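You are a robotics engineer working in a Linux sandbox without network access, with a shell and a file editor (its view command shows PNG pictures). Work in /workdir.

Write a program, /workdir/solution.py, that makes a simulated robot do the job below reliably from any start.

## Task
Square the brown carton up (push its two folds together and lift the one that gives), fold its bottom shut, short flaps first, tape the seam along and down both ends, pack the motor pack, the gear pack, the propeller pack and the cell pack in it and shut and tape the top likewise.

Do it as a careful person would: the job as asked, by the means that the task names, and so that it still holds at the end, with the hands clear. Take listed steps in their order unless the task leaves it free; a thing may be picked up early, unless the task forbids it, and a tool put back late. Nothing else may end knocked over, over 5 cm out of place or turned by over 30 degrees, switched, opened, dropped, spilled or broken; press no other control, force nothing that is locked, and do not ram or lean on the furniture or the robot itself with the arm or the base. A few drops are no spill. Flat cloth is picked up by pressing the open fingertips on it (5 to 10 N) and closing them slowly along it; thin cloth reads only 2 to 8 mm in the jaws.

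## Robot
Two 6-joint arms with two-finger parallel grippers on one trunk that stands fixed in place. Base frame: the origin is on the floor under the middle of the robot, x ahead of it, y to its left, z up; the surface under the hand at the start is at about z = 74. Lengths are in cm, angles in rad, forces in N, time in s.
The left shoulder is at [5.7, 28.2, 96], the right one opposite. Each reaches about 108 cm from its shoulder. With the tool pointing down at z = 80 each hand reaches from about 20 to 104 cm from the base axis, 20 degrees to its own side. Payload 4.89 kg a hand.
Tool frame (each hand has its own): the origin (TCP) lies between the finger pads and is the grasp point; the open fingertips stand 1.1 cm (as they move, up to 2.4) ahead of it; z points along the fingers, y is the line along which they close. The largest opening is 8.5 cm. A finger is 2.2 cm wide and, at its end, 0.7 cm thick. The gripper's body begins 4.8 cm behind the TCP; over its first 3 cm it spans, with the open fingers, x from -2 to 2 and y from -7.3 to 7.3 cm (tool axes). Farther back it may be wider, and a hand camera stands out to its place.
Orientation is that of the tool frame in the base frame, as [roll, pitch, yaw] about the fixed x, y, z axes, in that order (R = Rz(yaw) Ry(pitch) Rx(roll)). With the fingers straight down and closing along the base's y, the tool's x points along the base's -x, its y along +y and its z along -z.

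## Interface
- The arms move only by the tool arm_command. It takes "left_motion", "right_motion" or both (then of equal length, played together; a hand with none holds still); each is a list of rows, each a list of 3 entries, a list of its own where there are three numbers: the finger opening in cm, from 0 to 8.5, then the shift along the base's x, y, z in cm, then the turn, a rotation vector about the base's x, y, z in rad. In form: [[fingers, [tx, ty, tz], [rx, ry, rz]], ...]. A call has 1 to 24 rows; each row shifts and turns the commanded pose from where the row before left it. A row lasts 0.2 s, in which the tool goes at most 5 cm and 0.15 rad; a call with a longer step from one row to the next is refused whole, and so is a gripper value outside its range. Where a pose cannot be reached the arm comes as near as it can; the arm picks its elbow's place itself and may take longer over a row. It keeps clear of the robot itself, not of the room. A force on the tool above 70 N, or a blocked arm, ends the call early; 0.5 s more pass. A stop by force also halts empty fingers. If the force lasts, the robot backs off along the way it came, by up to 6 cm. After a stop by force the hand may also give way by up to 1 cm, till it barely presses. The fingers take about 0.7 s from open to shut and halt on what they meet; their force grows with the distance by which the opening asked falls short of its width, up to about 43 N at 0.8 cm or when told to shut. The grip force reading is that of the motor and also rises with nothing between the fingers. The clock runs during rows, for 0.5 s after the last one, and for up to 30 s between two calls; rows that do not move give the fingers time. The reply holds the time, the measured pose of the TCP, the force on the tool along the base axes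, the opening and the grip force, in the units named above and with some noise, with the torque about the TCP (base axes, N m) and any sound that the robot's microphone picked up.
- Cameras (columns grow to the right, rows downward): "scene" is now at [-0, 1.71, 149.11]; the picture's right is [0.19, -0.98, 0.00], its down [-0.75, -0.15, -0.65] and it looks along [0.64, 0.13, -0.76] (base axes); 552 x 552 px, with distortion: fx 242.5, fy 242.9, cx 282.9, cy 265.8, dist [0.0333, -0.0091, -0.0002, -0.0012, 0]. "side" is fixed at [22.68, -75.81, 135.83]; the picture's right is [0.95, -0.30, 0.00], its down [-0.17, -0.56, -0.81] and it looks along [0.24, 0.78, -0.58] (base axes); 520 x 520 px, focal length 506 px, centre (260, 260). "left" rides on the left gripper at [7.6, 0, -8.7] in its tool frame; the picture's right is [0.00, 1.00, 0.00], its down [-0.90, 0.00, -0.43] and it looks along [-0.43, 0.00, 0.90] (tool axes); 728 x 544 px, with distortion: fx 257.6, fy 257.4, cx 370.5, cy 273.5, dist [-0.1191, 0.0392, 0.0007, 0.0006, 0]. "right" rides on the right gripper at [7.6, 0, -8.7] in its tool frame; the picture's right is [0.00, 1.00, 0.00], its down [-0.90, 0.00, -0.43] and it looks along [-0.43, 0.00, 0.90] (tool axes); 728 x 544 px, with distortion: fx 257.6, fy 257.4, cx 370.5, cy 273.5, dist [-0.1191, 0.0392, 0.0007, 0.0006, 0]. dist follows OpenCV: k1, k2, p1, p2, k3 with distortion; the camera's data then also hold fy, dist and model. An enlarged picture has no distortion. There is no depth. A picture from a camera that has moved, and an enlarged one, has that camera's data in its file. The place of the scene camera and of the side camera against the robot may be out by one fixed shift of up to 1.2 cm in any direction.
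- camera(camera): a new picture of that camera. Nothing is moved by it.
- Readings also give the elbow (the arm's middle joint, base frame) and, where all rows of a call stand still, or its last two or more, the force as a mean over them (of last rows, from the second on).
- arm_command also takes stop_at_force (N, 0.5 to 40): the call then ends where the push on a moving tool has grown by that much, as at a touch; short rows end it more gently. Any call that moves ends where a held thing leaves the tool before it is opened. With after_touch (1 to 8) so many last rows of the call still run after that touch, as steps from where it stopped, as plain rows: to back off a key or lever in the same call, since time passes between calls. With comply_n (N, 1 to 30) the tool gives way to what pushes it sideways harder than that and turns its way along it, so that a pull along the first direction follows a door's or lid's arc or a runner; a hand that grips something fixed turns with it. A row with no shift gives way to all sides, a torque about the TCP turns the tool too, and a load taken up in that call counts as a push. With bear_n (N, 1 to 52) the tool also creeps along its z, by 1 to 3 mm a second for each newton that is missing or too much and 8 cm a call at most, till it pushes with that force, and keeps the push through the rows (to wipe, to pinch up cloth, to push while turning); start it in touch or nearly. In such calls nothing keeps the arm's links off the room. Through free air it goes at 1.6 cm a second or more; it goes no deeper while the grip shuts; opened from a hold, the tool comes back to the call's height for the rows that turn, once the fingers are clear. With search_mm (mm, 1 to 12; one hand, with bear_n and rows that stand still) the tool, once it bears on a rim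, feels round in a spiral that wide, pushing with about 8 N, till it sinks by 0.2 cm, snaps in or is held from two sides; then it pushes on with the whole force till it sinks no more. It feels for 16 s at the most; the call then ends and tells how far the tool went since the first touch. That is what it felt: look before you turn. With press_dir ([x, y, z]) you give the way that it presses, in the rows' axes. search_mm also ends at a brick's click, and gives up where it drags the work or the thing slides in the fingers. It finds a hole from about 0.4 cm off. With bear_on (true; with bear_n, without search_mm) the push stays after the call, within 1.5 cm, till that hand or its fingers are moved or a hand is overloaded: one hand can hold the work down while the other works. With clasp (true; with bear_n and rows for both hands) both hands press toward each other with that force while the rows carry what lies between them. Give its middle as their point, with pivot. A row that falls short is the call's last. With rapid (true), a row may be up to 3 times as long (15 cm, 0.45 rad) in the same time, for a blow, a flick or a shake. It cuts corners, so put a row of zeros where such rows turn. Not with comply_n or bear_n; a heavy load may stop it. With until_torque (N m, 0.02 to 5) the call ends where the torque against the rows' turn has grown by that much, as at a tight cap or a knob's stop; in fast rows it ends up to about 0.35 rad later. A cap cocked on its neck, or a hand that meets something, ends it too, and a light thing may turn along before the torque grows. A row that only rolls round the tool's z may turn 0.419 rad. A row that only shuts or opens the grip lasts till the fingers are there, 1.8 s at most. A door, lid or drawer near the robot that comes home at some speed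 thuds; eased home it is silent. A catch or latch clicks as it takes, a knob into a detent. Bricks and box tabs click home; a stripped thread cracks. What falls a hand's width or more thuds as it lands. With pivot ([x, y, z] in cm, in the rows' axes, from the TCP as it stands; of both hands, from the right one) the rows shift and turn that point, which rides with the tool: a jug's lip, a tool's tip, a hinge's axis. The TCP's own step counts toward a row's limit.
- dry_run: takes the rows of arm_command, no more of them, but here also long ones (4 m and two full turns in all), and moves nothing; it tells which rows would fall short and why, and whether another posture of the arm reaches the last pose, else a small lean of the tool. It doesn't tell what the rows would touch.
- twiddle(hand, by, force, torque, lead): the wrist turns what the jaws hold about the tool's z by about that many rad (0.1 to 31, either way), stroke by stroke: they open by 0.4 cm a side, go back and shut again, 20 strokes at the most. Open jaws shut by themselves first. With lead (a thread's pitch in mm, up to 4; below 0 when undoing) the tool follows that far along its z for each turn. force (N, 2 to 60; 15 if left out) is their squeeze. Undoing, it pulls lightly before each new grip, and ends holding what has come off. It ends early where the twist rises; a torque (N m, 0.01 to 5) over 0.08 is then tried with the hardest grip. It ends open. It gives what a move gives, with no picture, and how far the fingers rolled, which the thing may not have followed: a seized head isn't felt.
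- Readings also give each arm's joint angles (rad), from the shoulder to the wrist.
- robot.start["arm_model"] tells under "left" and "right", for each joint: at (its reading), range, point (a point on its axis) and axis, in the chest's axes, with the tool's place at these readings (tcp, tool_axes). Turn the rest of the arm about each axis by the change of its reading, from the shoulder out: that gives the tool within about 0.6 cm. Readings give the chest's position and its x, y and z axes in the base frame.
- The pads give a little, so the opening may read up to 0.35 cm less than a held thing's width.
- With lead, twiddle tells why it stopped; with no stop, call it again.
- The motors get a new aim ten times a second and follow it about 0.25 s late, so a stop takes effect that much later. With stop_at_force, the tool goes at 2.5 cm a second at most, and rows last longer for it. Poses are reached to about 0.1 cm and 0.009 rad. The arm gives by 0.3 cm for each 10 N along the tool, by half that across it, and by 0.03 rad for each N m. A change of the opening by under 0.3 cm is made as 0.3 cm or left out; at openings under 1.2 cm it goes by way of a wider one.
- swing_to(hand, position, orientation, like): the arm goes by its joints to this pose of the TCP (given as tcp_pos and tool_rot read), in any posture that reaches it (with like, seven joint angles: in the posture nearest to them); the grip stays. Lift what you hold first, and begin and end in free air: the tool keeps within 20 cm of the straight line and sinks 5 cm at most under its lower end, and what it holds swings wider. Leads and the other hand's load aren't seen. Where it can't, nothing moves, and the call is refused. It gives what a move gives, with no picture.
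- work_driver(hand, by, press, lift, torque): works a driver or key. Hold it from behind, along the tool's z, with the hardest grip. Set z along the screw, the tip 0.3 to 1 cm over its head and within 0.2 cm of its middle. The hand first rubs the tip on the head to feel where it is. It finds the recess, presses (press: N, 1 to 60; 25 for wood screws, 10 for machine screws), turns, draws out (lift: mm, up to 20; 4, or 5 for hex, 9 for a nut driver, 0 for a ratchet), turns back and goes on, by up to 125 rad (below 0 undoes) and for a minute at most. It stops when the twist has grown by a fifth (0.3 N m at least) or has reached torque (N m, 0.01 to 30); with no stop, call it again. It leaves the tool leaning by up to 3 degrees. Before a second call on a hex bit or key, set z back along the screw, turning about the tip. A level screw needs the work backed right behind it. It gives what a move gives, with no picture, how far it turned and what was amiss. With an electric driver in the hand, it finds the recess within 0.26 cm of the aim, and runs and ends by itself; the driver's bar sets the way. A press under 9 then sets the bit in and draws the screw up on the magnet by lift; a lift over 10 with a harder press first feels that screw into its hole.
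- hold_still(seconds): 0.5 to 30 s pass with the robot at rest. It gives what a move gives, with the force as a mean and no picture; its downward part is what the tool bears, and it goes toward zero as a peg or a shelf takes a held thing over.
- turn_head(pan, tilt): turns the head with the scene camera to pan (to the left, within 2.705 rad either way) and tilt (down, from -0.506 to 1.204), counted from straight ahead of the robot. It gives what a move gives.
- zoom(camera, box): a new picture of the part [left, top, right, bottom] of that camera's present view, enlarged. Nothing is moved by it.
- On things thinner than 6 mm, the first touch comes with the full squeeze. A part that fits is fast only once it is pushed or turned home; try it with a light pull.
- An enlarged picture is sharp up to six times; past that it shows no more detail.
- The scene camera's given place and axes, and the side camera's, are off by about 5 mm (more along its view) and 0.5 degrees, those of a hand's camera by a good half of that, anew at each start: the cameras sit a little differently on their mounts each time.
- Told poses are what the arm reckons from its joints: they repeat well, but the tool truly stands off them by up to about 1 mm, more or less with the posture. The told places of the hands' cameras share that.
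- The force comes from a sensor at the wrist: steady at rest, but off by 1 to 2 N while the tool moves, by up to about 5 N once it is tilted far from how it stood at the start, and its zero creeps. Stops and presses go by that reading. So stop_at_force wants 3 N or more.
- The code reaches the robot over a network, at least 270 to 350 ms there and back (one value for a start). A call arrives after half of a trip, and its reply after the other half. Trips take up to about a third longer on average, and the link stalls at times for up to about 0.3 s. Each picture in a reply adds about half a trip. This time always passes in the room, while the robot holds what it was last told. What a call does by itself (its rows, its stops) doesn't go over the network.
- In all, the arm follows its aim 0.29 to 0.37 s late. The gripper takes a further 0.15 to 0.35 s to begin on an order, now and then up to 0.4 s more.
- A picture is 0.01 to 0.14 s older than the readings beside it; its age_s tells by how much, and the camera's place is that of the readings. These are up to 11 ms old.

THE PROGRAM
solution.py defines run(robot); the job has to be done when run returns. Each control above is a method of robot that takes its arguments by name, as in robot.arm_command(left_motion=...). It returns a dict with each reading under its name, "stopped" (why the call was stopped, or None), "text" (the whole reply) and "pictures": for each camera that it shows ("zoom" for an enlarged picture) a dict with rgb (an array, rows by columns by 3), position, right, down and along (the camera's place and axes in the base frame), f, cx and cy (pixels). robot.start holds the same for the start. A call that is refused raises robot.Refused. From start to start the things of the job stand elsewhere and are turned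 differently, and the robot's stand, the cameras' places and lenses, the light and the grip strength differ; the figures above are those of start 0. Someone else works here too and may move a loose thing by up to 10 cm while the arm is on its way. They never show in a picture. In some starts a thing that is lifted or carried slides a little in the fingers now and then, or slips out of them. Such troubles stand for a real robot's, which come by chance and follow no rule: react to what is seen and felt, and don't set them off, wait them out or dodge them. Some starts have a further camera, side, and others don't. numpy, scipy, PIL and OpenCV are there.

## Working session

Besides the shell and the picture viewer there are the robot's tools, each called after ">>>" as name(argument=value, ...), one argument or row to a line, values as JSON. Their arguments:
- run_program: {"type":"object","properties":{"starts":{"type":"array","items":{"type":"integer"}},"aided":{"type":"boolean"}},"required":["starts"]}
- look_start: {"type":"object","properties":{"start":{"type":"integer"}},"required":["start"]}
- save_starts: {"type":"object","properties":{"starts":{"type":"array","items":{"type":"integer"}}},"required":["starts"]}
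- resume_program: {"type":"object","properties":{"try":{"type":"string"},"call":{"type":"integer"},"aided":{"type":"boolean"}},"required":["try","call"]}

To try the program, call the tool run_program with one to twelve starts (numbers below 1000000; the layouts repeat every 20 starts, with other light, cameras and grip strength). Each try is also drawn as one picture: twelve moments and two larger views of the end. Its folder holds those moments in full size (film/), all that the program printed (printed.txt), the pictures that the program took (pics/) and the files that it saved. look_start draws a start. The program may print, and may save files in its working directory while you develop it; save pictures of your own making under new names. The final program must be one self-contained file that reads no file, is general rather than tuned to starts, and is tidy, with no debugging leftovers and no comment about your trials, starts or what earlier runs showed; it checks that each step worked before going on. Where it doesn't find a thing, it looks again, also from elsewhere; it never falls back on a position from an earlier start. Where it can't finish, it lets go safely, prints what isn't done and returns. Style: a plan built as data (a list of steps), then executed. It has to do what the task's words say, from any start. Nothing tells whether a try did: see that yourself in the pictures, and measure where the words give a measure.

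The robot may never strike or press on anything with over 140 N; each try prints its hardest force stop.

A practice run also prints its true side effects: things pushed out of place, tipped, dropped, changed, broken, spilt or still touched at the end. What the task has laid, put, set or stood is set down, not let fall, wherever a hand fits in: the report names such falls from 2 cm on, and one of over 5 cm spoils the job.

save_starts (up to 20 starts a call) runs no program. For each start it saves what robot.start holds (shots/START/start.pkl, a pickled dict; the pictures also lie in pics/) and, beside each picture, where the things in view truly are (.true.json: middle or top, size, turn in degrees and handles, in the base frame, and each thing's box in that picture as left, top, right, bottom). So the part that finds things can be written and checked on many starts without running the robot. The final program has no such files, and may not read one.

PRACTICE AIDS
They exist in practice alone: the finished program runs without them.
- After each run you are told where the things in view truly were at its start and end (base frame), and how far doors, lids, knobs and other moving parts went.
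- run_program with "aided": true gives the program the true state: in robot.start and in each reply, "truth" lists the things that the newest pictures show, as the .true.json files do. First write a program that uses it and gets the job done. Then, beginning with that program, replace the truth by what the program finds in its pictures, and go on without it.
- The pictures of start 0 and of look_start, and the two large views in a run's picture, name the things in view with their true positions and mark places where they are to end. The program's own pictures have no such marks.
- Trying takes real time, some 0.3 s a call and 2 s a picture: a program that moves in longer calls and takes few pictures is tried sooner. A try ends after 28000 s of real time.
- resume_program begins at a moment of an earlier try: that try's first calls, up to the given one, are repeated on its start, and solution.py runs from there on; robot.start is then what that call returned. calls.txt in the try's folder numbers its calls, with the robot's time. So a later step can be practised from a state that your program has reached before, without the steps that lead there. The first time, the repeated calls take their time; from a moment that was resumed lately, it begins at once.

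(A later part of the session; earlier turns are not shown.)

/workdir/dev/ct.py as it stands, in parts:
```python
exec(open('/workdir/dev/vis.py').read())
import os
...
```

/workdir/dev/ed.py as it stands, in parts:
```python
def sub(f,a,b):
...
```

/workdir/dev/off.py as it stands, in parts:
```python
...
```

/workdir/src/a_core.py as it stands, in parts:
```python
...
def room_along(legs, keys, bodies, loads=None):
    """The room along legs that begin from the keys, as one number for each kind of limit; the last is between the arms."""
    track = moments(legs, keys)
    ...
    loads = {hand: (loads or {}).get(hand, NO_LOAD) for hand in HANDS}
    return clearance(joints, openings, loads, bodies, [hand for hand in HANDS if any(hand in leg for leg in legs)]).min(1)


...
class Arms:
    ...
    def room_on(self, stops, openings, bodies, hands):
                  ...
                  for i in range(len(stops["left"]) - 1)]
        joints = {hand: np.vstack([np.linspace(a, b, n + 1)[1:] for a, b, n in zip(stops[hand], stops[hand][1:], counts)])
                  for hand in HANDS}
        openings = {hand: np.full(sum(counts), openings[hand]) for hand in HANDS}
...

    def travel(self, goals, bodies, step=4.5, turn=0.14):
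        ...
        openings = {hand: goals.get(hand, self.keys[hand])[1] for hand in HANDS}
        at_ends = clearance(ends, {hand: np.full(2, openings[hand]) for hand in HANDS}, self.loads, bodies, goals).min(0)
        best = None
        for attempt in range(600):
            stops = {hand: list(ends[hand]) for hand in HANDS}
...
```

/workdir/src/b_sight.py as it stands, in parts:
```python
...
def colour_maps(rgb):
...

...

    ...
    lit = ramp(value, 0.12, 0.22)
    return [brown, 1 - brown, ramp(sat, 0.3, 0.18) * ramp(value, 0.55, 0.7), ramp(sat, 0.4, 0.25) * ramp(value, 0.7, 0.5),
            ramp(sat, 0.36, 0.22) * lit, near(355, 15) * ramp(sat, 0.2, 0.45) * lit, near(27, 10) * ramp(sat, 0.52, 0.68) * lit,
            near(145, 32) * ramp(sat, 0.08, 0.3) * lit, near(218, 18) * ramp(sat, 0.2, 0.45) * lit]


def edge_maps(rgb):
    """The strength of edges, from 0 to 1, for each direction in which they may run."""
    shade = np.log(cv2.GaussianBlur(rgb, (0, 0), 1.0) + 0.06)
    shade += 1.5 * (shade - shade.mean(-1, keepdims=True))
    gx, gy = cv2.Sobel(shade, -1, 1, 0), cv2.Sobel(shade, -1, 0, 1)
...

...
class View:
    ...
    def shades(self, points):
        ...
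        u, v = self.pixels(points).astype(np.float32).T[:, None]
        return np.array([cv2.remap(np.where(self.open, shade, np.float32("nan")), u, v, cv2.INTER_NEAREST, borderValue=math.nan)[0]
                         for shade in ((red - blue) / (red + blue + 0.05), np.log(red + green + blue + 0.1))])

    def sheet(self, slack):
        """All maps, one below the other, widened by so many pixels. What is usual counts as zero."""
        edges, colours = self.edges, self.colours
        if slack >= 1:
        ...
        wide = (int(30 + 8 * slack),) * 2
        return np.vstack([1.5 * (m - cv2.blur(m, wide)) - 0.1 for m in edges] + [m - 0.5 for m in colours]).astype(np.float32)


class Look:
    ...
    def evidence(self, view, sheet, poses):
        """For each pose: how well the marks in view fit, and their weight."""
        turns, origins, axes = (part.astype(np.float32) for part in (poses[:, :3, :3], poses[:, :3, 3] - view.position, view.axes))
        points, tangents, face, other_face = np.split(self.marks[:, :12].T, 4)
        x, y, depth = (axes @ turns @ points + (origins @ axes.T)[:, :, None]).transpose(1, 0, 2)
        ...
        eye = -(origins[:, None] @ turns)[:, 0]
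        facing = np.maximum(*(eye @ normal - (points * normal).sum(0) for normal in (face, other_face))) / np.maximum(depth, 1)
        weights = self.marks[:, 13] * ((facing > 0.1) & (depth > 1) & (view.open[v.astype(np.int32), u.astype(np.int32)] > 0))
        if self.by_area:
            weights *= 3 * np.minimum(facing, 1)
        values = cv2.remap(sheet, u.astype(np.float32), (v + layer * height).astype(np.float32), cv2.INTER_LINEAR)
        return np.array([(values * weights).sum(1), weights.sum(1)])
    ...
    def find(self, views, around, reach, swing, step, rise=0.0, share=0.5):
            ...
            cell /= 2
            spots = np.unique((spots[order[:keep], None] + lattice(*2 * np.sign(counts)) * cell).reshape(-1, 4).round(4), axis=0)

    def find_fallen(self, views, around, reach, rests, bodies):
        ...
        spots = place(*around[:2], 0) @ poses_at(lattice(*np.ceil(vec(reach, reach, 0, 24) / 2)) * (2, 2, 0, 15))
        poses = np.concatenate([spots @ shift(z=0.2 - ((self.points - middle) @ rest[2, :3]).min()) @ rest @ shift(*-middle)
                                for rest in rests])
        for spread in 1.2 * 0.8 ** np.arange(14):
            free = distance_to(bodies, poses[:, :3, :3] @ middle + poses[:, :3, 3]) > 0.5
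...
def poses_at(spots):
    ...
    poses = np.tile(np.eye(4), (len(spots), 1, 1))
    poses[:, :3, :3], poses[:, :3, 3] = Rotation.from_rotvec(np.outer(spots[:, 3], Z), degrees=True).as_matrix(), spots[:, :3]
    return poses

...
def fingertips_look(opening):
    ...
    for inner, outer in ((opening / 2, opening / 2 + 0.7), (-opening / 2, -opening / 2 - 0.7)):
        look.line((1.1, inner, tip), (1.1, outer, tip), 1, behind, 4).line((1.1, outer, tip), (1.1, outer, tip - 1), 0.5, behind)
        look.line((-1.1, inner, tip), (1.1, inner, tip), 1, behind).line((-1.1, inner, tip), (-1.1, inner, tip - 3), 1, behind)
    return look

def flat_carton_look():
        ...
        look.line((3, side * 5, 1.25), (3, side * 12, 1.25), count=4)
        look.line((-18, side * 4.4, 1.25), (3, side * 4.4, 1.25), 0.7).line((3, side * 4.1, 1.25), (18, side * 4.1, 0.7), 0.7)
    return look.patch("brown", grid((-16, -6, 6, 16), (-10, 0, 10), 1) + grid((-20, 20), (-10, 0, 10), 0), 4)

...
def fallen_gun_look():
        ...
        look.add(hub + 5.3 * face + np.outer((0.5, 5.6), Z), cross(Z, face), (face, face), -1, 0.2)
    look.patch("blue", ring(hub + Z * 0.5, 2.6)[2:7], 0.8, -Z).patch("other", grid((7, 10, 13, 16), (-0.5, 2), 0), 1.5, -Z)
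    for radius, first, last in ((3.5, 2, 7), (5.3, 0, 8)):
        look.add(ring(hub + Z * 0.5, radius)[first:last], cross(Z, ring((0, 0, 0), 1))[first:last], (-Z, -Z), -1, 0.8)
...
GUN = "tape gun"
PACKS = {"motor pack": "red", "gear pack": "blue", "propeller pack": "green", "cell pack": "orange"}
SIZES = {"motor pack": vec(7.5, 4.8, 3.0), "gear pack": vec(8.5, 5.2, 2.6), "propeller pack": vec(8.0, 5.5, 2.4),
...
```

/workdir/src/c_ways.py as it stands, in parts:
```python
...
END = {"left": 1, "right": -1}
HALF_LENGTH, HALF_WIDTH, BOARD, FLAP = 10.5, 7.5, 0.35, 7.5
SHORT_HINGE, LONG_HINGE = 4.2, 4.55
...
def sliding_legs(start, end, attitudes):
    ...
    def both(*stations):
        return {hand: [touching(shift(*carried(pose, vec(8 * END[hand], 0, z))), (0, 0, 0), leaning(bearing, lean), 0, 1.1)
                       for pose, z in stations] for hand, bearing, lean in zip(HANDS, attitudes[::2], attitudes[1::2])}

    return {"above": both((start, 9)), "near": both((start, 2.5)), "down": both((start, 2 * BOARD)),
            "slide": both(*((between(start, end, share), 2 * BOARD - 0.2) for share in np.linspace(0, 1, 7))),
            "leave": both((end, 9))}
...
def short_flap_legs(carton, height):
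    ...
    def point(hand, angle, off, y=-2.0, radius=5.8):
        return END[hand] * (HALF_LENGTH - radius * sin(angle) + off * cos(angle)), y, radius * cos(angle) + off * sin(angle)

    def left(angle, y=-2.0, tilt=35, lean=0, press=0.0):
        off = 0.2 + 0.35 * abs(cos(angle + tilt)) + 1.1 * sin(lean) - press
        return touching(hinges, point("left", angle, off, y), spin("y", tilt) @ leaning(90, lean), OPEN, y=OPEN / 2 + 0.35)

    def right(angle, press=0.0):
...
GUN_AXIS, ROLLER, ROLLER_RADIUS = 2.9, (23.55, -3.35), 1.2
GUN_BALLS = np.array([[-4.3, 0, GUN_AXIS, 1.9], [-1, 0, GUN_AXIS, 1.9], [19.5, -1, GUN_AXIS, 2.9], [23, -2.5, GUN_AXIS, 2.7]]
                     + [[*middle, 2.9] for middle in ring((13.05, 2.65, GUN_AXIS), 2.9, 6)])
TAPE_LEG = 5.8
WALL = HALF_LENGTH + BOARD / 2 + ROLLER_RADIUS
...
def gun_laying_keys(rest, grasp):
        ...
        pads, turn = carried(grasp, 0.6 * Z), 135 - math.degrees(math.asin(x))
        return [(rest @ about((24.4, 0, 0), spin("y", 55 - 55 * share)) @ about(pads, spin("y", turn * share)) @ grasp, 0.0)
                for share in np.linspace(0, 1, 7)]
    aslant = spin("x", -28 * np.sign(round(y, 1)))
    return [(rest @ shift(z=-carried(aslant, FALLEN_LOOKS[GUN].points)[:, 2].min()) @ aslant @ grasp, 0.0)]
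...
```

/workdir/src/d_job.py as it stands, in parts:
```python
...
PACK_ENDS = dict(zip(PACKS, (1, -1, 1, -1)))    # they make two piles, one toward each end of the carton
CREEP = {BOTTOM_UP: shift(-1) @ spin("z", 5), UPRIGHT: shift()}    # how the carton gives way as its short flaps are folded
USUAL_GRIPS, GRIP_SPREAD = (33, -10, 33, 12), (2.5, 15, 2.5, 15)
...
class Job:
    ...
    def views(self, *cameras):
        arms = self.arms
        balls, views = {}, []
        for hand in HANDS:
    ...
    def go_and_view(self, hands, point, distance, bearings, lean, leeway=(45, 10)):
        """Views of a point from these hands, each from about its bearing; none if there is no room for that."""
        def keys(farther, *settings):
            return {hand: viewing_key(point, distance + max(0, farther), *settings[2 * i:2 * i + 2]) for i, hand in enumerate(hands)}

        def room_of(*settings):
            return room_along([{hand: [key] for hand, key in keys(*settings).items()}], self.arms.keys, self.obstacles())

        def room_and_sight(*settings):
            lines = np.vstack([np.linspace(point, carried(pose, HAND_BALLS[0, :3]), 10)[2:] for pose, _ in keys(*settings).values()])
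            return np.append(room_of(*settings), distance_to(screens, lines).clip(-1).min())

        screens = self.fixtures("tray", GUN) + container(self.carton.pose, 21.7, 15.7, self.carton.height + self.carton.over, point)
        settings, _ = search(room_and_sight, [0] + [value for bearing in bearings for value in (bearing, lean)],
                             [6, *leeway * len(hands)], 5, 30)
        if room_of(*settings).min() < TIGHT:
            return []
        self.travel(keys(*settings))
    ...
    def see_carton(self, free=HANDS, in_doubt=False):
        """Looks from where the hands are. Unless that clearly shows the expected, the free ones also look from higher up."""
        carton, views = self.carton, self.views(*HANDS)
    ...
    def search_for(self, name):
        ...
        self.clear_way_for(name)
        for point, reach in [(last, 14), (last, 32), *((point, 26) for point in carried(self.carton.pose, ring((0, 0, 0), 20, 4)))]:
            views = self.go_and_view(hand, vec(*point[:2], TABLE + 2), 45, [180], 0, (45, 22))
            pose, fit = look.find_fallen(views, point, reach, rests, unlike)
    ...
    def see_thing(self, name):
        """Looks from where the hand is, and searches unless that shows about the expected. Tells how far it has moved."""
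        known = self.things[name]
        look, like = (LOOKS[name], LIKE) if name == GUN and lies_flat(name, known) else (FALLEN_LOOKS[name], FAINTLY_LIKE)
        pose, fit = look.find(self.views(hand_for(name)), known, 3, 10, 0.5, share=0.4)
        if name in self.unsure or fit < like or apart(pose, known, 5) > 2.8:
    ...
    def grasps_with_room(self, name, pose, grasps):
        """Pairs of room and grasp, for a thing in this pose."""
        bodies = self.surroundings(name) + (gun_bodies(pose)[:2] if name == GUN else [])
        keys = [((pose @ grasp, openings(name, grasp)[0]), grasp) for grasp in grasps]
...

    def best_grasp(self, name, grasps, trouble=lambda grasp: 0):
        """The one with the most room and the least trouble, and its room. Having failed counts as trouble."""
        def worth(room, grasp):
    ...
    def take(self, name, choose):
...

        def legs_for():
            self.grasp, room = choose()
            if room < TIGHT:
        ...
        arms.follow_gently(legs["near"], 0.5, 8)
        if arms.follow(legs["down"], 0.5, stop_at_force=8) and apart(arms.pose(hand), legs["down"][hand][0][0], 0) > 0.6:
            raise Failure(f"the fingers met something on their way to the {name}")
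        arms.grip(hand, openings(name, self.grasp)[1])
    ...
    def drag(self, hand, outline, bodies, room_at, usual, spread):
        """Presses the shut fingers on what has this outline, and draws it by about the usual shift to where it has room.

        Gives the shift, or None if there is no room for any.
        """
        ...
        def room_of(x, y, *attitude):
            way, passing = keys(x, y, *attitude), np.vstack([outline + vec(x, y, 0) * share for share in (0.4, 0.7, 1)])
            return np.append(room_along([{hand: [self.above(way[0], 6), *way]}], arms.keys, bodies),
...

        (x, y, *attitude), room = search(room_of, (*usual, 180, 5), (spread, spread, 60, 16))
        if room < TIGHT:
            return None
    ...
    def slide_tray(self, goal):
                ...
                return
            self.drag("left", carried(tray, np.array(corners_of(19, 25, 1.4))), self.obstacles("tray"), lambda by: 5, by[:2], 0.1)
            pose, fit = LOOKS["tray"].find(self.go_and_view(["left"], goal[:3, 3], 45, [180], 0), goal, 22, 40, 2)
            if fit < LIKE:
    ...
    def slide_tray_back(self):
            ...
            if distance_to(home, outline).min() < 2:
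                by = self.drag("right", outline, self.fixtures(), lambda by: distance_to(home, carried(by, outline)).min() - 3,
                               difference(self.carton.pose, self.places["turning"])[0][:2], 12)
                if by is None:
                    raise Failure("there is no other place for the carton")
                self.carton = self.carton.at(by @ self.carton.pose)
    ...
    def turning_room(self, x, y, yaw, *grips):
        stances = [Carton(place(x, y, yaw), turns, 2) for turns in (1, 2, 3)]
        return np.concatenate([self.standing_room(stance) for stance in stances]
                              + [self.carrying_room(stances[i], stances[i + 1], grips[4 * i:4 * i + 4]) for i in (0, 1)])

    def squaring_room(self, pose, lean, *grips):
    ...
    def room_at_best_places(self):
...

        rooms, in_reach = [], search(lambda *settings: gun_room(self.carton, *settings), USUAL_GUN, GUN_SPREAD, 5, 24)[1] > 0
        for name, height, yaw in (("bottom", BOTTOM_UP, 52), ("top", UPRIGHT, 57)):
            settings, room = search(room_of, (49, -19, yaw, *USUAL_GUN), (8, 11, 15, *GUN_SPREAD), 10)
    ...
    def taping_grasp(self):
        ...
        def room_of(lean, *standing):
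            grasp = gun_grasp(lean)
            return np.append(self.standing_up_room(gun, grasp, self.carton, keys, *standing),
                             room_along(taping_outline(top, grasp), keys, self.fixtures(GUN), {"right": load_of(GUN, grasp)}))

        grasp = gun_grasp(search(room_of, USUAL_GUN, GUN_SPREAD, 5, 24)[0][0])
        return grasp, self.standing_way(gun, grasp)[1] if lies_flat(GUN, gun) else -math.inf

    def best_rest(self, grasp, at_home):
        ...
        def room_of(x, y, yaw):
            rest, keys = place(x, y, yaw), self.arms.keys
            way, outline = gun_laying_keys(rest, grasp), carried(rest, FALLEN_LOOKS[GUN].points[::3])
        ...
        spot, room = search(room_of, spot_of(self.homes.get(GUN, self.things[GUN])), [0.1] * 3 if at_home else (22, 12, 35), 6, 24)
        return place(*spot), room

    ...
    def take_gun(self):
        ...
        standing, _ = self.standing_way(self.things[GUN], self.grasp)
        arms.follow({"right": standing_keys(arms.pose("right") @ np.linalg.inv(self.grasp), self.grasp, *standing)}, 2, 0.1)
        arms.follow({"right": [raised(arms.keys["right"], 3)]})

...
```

```bash
cd /workdir; python3 - <<'E'
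exec(open('dev/ed.py').read())
sub('c','HALF_LENGTH, HALF_WIDTH, BOARD, FLAP = 10.5, 7.5, 0.35, 7.5','HALF_LENGTH, HALF_WIDTH, BOARD = 10.5, 7.5, 0.35')
sub('a','"""The room along legs that begin from the keys, as one number for each kind of limit; the last is between the arms."""','"""The room along legs that begin from the keys, for each kind of limit; the last is between the arms."""')
sub('a','''    return clearance(joints, openings, loads, bodies, [hand for hand in HANDS if any(hand in leg for leg in legs)]).min(1)
''','''    moving = [hand for hand in HANDS if any(hand in leg for leg in legs)]
    return clearance(joints, openings, loads, bodies, moving).min(1)
''')
sub('a','''        joints = {hand: np.vstack([np.linspace(a, b, n + 1)[1:] for a, b, n in zip(stops[hand], stops[hand][1:], counts)])
                  for hand in HANDS}''','''        joints = {hand: np.vstack([np.linspace(a, b, n + 1)[1:] for a, b, n in zip(way, way[1:], counts)])
                  for hand, way in stops.items()}''')
sub('a','''        at_ends = clearance(ends, {hand: np.full(2, openings[hand]) for hand in HANDS}, self.loads, bodies, goals).min(0)
''','''        at_ends = clearance(ends, {hand: np.full(2, openings[hand]) for hand in HANDS},
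                            self.loads, bodies, goals).min(0)
''')
between('b','    return [brown, 1 - brown,','\n\n\ndef edge_maps','''    return [brown, 1 - brown,
            ramp(sat, 0.3, 0.18) * ramp(value, 0.55, 0.7),
            ramp(sat, 0.4, 0.25) * ramp(value, 0.7, 0.5),
            ramp(sat, 0.36, 0.22) * lit,
            near(355, 15) * ramp(sat, 0.2, 0.45) * lit,
            near(27, 10) * ramp(sat, 0.52, 0.68) * lit,
            near(145, 32) * ramp(sat, 0.08, 0.3) * lit,
            near(218, 18) * ramp(sat, 0.2, 0.45) * lit]''')
between('b','        return np.array([cv2.remap(np.where(self.open, shade','\n\n    def sheet','''        shades = np.where(self.open, [(red - blue) / (red + blue + 0.05), np.log(red + green + blue + 0.1)], math.nan)
        return np.array([cv2.remap(shade, u, v, cv2.INTER_NEAREST, borderValue=math.nan)[0] for shade in shades])''')
sub('b','''        return np.vstack([1.5 * (m - cv2.blur(m, wide)) - 0.1 for m in edges] + [m - 0.5 for m in colours]).astype(np.float32)
''','''        maps = [1.5 * (m - cv2.blur(m, wide)) - 0.1 for m in edges] + [m - 0.5 for m in colours]
        return np.vstack(maps).astype(np.float32)
''')
sub('b','''        turns, origins, axes = (part.astype(np.float32) for part in (poses[:, :3, :3], poses[:, :3, 3] - view.position, view.axes))
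''','''        turns, origins, axes = map(np.float32, (poses[:, :3, :3], poses[:, :3, 3] - view.position, view.axes))
''')
between('b','        facing = np.maximum(*(eye @','        if self.by_area:','''        facing = np.maximum(*(eye @ normal - (points * normal).sum(0) for normal in (face, other_face)))
        facing /= np.maximum(depth, 1)
        in_sight = (facing > 0.1) & (depth > 1) & (view.open[v.astype(np.int32), u.astype(np.int32)] > 0)
        weights = self.marks[:, 13] * in_sight
''')
sub('b','''            spots = np.unique((spots[order[:keep], None] + lattice(*2 * np.sign(counts)) * cell).reshape(-1, 4).round(4), axis=0)
''','''            spots = spots[order[:keep], None] + lattice(*2 * np.sign(counts)) * cell
            spots = np.unique(spots.reshape(-1, 4).round(4), axis=0)
''')
between('b','        poses = np.concatenate([spots @ shift(z=0.2','        for spread in 1.2','''        heights = [0.2 - ((self.points - middle) @ rest[2, :3]).min() for rest in rests]
        poses = np.concatenate([spots @ shift(z=z) @ rest @ shift(*-middle) for z, rest in zip(heights, rests)])
''')
sub('b','''    poses[:, :3, :3], poses[:, :3, 3] = Rotation.from_rotvec(np.outer(spots[:, 3], Z), degrees=True).as_matrix(), spots[:, :3]
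''','''    poses[:, :3, :3] = Rotation.from_rotvec(np.outer(spots[:, 3], Z), degrees=True).as_matrix()
    poses[:, :3, 3] = spots[:, :3]
''')
sub('b','1, behind, 4).line(','1, behind, 4)\n        look.line(')
sub('b','(1.1, inner, tip), 1, behind).line(','(1.1, inner, tip), 1, behind)\n        look.line(')
sub('b','(3, side * 4.4, 1.25), 0.7).line(','(3, side * 4.4, 1.25), 0.7)\n        look.line(')
sub('b','[2:7], 0.8, -Z).patch(','[2:7], 0.8, -Z)\n    look.patch(')
sub('d','''"""Looks from where the hands are. Unless that clearly shows the expected, the free ones also look from higher up."""''','''"""Looks from where the hands are; unless that clearly shows the expected, the free ones look from above."""''')
sub('d','''"""Looks from where the hand is, and searches unless that shows about the expected. Tells how far it has moved."""''','''"""Looks from where the hand is, and searches unless that shows the expected. Tells how far it has moved."""''')
sub('d','''"""Presses the shut fingers on what has this outline, and draws it by about the usual shift to where it has room.

        Gives the shift, or None if there is no room for any.''','''"""Presses the shut fingers on what has this outline, and draws it to where it has room.

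        Gives the shift, which is about the usual one, or None if there is no room for any.''')
sub('d','''"""Each hand looks at its half of the seam and at its end wall. The tape differs from the card in hue, or it gleams."""''','''"""Each hand looks at its half of the seam and at its end wall. Tape differs from card in hue, or it gleams."""''')
sub('d','''"""The best grasp, and its room. One across the pack's width and with little turning to the carton is preferred."""''','''"""The best grasp, and its room. A narrow one with little turning on the way to the carton is preferred."""''')
sub('d','''CREEP = {BOTTOM_UP: shift(-1) @ spin("z", 5), UPRIGHT: shift()}    # how the carton gives way as its short flaps are folded''','''CREEP = {BOTTOM_UP: shift(-1) @ spin("z", 5), UPRIGHT: shift()}    # how the carton yields as short flaps are folded''')
between('d','        def keys(farther, *settings):','        settings, _ = search(room_and_sight','''        def keys(farther, *settings):
            return {hand: viewing_key(point, distance + max(0, farther), *attitude)
                    for hand, *attitude in zip(hands, settings[::2], settings[1::2])}

        def room_of(*settings):
            leg = {hand: [key] for hand, key in keys(*settings).items()}
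            return room_along([leg], self.arms.keys, self.obstacles())

        def room_and_sight(*settings):
            cameras = [carried(pose, HAND_BALLS[0, :3]) for pose, _ in keys(*settings).values()]
            return np.append(room_of(*settings), distance_to(screens, np.linspace(point, cameras, 10)[2:]).clip(-1).min())

        top = self.carton.height + self.carton.over
        screens = self.fixtures("tray", GUN) + container(self.carton.pose, 21.7, 15.7, top, point)
''')
sub('d','''        for point, reach in [(last, 14), (last, 32), *((point, 26) for point in carried(self.carton.pose, ring((0, 0, 0), 20, 4)))]:
''','''        round_carton = [(point, 26) for point in carried(self.carton.pose, ring((0, 0, 0), 20, 4))]
        for point, reach in [(last, 14), (last, 32), *round_carton]:
''')
sub('d','''        look, like = (LOOKS[name], LIKE) if name == GUN and lies_flat(name, known) else (FALLEN_LOOKS[name], FAINTLY_LIKE)
''','''        from_above = name == GUN and lies_flat(name, known)
        look, like = (LOOKS[name], LIKE) if from_above else (FALLEN_LOOKS[name], FAINTLY_LIKE)
''')
between('d','''        bodies = self.surroundings(name) + (gun_bodies''','\n    def best_grasp','''        def room_of(grasp):
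            key = pose @ grasp, openings(name, grasp)[0]
            way = [key, backed(key, 5), self.above(backed(key, 5), 5)]
            return room_along([{hand_for(name): way}], self.arms.keys, bodies)

        bodies = self.surroundings(name) + (gun_bodies(pose)[:2] if name == GUN else [])
        return [(room_of(grasp), grasp) for grasp in grasps]
''')
sub('d','''        if arms.follow(legs["down"], 0.5, stop_at_force=8) and apart(arms.pose(hand), legs["down"][hand][0][0], 0) > 0.6:
''','''        touched = arms.follow(legs["down"], 0.5, stop_at_force=8)
        if touched and apart(arms.pose(hand), legs["down"][hand][0][0], 0) > 0.6:
''')
between('d','''            way, passing = keys(x, y, *attitude)''','''
        (x, y, *attitude), room = search(room_of''','''            way, passing = keys(x, y, *attitude), np.array([outline + vec(x, y, 0) * share for share in (0.4, 0.7, 1)])
            rooms = room_at(shift(x, y)), 3 * distance_to(bodies, passing).min() + 1, self.table_room(passing[-1])
            return np.append(room_along([{hand: [self.above(way[0], 6), *way]}], arms.keys, bodies), rooms)
''')
sub('d','''            self.drag("left", carried(tray, np.array(corners_of(19, 25, 1.4))), self.obstacles("tray"), lambda by: 5, by[:2], 0.1)
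''','''            rim = carried(tray, np.array(corners_of(19, 25, 1.4)))
            self.drag("left", rim, self.obstacles("tray"), lambda by: 5, by[:2], 0.1)
''')
between('d','''                by = self.drag("right", outline, self.fixtures(), lambda by''','''                if by is None:
                    raise Failure("there is no other place''','''                usual = difference(self.carton.pose, self.places["turning"])[0][:2]
                by = self.drag("right", outline, self.fixtures(),
                               lambda by: distance_to(home, carried(by, outline)).min() - 3, usual, 12)
''')
sub('d','''        return np.concatenate([self.standing_room(stance) for stance in stances]
                              + [self.carrying_room(stances[i], stances[i + 1], grips[4 * i:4 * i + 4]) for i in (0, 1)])
''','''        return np.concatenate([*map(self.standing_room, stances), self.carrying_room(*stances[:2], grips[:4]),
                               self.carrying_room(*stances[1:], grips[4:])])
''')
sub('d','''        rooms, in_reach = [], search(lambda *settings: gun_room(self.carton, *settings), USUAL_GUN, GUN_SPREAD, 5, 24)[1] > 0
''','''        in_reach = search(lambda *settings: gun_room(self.carton, *settings), USUAL_GUN, GUN_SPREAD, 5, 24)[1] > 0
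        rooms = []
''')
between('d','''        def legs_for():
            attitudes, _ = search(lambda *attitudes''','''        arms = self.arms
        _, room = self.room_to_square''','''        def sliding_room(*attitudes):
            return room_along(sliding_legs(self.carton.pose, goal, attitudes).values(), HOME, self.fixtures())

        def legs_for():
            attitudes, _ = search(sliding_room, (125, 25, 215, 25), (25, 10) * 2, 4, 20)
            return sliding_legs(self.carton.pose, goal, attitudes)

''')
between('d','''            grasp = gun_grasp(lean)
            return np.append(self.standing_up_room(gun, grasp''','''
        grasp = gun_grasp(search(''','''            grasp = gun_grasp(lean)
            taping = room_along(taping_outline(top, grasp), keys, self.fixtures(GUN), {"right": load_of(GUN, grasp)})
            return np.append(self.standing_up_room(gun, grasp, self.carton, keys, *standing), taping)
''')
between('d','''            rest, keys = place(x, y, yaw), self.arms.keys''','''        return place(*spot), room''','''            rest = place(x, y, yaw)
            way, outline = gun_laying_keys(rest, grasp), carried(rest, FALLEN_LOOKS[GUN].points[::3])
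            room = room_along([{"right": [raised(way[0], 7), *way[::2], backed(way[-1], 5)]}], keys, bodies)
            if at_home:
                return room
            lying = distance_to(bodies, outline).min() - 3, self.table_room(outline) - 1
            standing = self.standing_up_room(rest, gun_grasp(USUAL_GUN[0]), self.carton, keys, *USUAL_GUN[1:])
            return np.concatenate([room, lying, standing])

        keys, bodies, home = self.arms.keys, self.obstacles(GUN), self.homes.get(GUN, self.things[GUN])
        spot, room = search(room_of, spot_of(home), [0.1] * 3 if at_home else (22, 12, 35), 6, 24)
''')
sub('d','''        arms.follow({"right": standing_keys(arms.pose("right") @ np.linalg.inv(self.grasp), self.grasp, *standing)}, 2, 0.1)
''','''        gun = arms.pose("right") @ np.linalg.inv(self.grasp)
        arms.follow({"right": standing_keys(gun, self.grasp, *standing)}, 2, 0.1)
''')
sub('d','''            views = self.go_and_view([hand], carried(top, vec(16 * end, 0, -1)), 24, [yaw_of(top) + 90 - 90 * end], 12, (12, 10))
''','''            point, bearing = carried(top, vec(16 * end, 0, -1)), yaw_of(top) + 90 - 90 * end
            views = self.go_and_view([hand], point, 24, [bearing], 12, (12, 10))
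''')
sub('d','''        ways = [(pose @ about((0, side * across / 2, finger_reach(across) + height - 3), spin("x", 42 * side)), opening) for side in (1, -1)]
''','''        foot = finger_reach(across) + height - 3
        ways = [(pose @ about((0, side * across / 2, foot), spin("x", 42 * side)), opening) for side in (1, -1)]
''')
sub('c','''        return END[hand] * (HALF_LENGTH - radius * sin(angle) + off * cos(angle)), y, radius * cos(angle) + off * sin(angle)
''','''        x = HALF_LENGTH - radius * sin(angle) + off * cos(angle)
        return END[hand] * x, y, radius * cos(angle) + off * sin(angle)
''')
sub('c','''        return touching(hinges, point("left", angle, off, y), spin("y", tilt) @ leaning(90, lean), OPEN, y=OPEN / 2 + 0.35)
''','''        attitude = spin("y", tilt) @ leaning(90, lean)
        return touching(hinges, point("left", angle, off, y), attitude, OPEN, y=OPEN / 2 + 0.35)
''')
between('c','GUN_BALLS = np.array(','TAPE_LEG =','''GUN_BALLS = np.array([[x, y, GUN_AXIS, radius]
                      for x, y, radius in ((-4.3, 0, 1.9), (-1, 0, 1.9), (19.5, -1, 2.9), (23, -2.5, 2.7))]
                     + [[*middle, 2.9] for middle in ring((13.05, 2.65, GUN_AXIS), 2.9, 6)])
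''')
between('c','''        return [(rest @ about((24.4, 0, 0)''','''    aslant = spin''','''        guns = {share: rest @ about((24.4, 0, 0), spin("y", 55 - 55 * share)) for share in np.linspace(0, 1, 7)}
        return [(gun @ about(pads, spin("y", turn * share)) @ grasp, 0.0) for share, gun in guns.items()]
''')
between('c','''        return {hand: [touching(shift(*carried(pose, vec(8 * END''','''
    return {"above": both((start, 9))''','''        return {hand: [touching(shift(), carried(pose, vec(8 * END[hand], 0, z)), leaning(bearing, lean), 0, 1.1)
                       for pose, z in stations] for hand, bearing, lean in zip(HANDS, attitudes[::2], attitudes[1::2])}
''')
E
cat > dev/wrap.py <<'E'
import glob,ast,tokenize,io
for f in sorted(glob.glob('/workdir/src/*.py')):
    s=open(f).read(); before=ast.dump(ast.parse(s)); skip=set()
    while True:
        L=s.split('\n'); long=[i for i,l in enumerate(L) if len(l)>120 and l not in skip]
        if not long: break
        i=long[0]; stack=[]; cands=[]; prev=None
        for t in tokenize.generate_tokens(io.StringIO(s).readline):
            if t.start[0]>i+1: break
            if t.start[0]==i+1 and stack and prev and prev.end[0]==i+1 and (prev.string==',' or t.string in('for','if','+')):
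                ind=stack[-1]
                if t.start[1]<=121 and ind+len(L[i])-t.start[1]<=120: cands.append((len(stack),t.string not in('for','+'),-t.start[1],ind))
            if t.type==tokenize.OP and t.string in '([{': stack.append(t.end[1])
            elif t.type==tokenize.OP and t.string in ')]}': stack.pop()
            prev=t
        if not cands: print('MANUAL',f,i+1,L[i]); skip.add(L[i]); continue
        d=min(cands)[:2]; c=min((c for c in cands if c[:2]==d),key=lambda c:abs(-c[2]-85)); col,ind=-c[2],c[3]
        L[i:i+1]=[L[i][:col].rstrip(),' '*ind+L[i][col:]]; print('\n'.join(L[i:i+2])); s='\n'.join(L)
    assert ast.dump(ast.parse(s))==before; open(f,'w').write(s)
E
python3 dev/wrap.py
```

```text
                    look.line((-10.3, end * 4.9, side * across), (10.3, end * 4.9, side * across),
                              weight, (end * Y,) * 2, 12)
LOOKS = {GUN: gun_look(), "tray": tray_look(),
         **{name: pack_look(colour, SIZES[name]) for name, colour in PACKS.items()}}
            "overbend": {"right": [right(*giving_fold(*at), 90)
                                   for at in ((118, 4.5), (126, 6), (134, 8), (136, 10.8))]},
                + container(self.things["tray"], 19, 25, 1.4, middle)
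                + container(self.carton.pose, 21.7, 15.7, 15, middle))
            centres, radii = balls_of(hand, joints_for(hand, arms.pose(hand)[None]),
                                      vec(arms.width(hand)), arms.loads[hand])
            return np.append(room_of(*settings),
                             distance_to(screens, np.linspace(point, cameras, 10)[2:]).clip(-1).min())
            views = [view for bearing in (120, 240)
                     for view in self.go_and_view(hand, middle, 30, [bearing], 15, (30, 20))]
            return {"above": {hand: [self.above(backed((key[0], OPEN), 5), 5)]},
                    "near": {hand: [backed(key, 5)]}, "down": {hand: [key]}}
        settings, room = search(self.turning_room, (*settings[:2], 92, *USUAL_GRIPS * 2),
                                (9, 9, 15, *GRIP_SPREAD * 2), 12, 60)
        settings, better = search(room_at, (*spot_of(self.places["turning"]), 15, *USUAL_GRIPS),
                                  (4, 5, 10, 5, *GRIP_SPREAD))
        legs = self.approach(lambda: long_flap_legs(self.carton.pose, self.carton.height),
                             lambda: self.see_carton(["right"]))
        roller.move((-11.3, height + 0.2, 45), (-12.4, height - 0.1, 40),
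                    (-WALL - 1.4, 0.2, 36), (-WALL - 1.4, -1.2, 35))
            ways = [[raised(backed(key, back / 3), 1.5), self.above(backed(key, back), up)]
                    for back, up in ((4, 9), (0, 9), (0, 1.5))]
```

```bash
cd /workdir; (python3 dev/l2.py 2 7 > /tmp/a0.txt &  python3 dev/l2.py 0 11 16 > /tmp/a1.txt; wait); grep -h rooms /tmp/a0.txt /tmp/a1.txt | cut -c1-110; python3 - <<'E'
exec(open('/workdir/dev/vis.py').read())
d=loadsee(sorted(glob.glob('runs/082_start106/see559.pkl'))[0]); c=Carton(*d['carton']); p,f=c.find(d['V'],*d['args']); print(spot_of(p),f, d['V'][0].shades(carried(top_of(p,c.height),np.array([(3,0,0),(3,5,0),(300,0,0.)]))))
d=loadsee('runs/084_start106/see366.pkl') if glob.glob('runs/084_start106/see366.pkl') else None
print(d and d['who'])
if d: p,f=FALLEN_LOOKS['gear pack'].find_fallen(d['V'],*d['args']); print(p[:3,3],f)
E
python3 dev/build.py dev v=1
```

```text
2 rooms [-5.4  2. ] [49  3 38] [49  3 47] [ 67 -10  88] [  74   23 -167] gun 42 -20.2 gun 42 -20.2 packs 0.7/4
7 rooms [-1.] [ 44 -19  57] [ 41 -21  61] [ 46 -28  89] gun 16 2.2 gun 21 1.8 packs 0.7/4.8 0.6/5.2 0.6/5.5 0.
0 rooms [1.1] [ 45 -13  57] [ 41 -16  68] [ 51 -21  93] gun 8 1.4 gun 8 1.4 packs 0.7/4.8 0.6/5.2 0.6/5.5 0.6/
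11 rooms [1.9] [ 48 -18  59] [ 48 -24  58] [ 49 -27  88] gun 26 2.2 gun 29 2.2 packs 0.7/4.8 0.6/5.2 0.6/5.5 0
16 rooms [0.9] [ 51 -16  53] [ 53 -17  55] [ 59 -18 102] gun 28 2.2 gun 27 2.2 packs 0.7/4.8 0.6/5.2 0.6/5.5 0
[ 54.07 -26.12  39.53] 0.40312999357456547 [[0.41 0.28  nan]
 [0.77 0.77  nan]]
None
```

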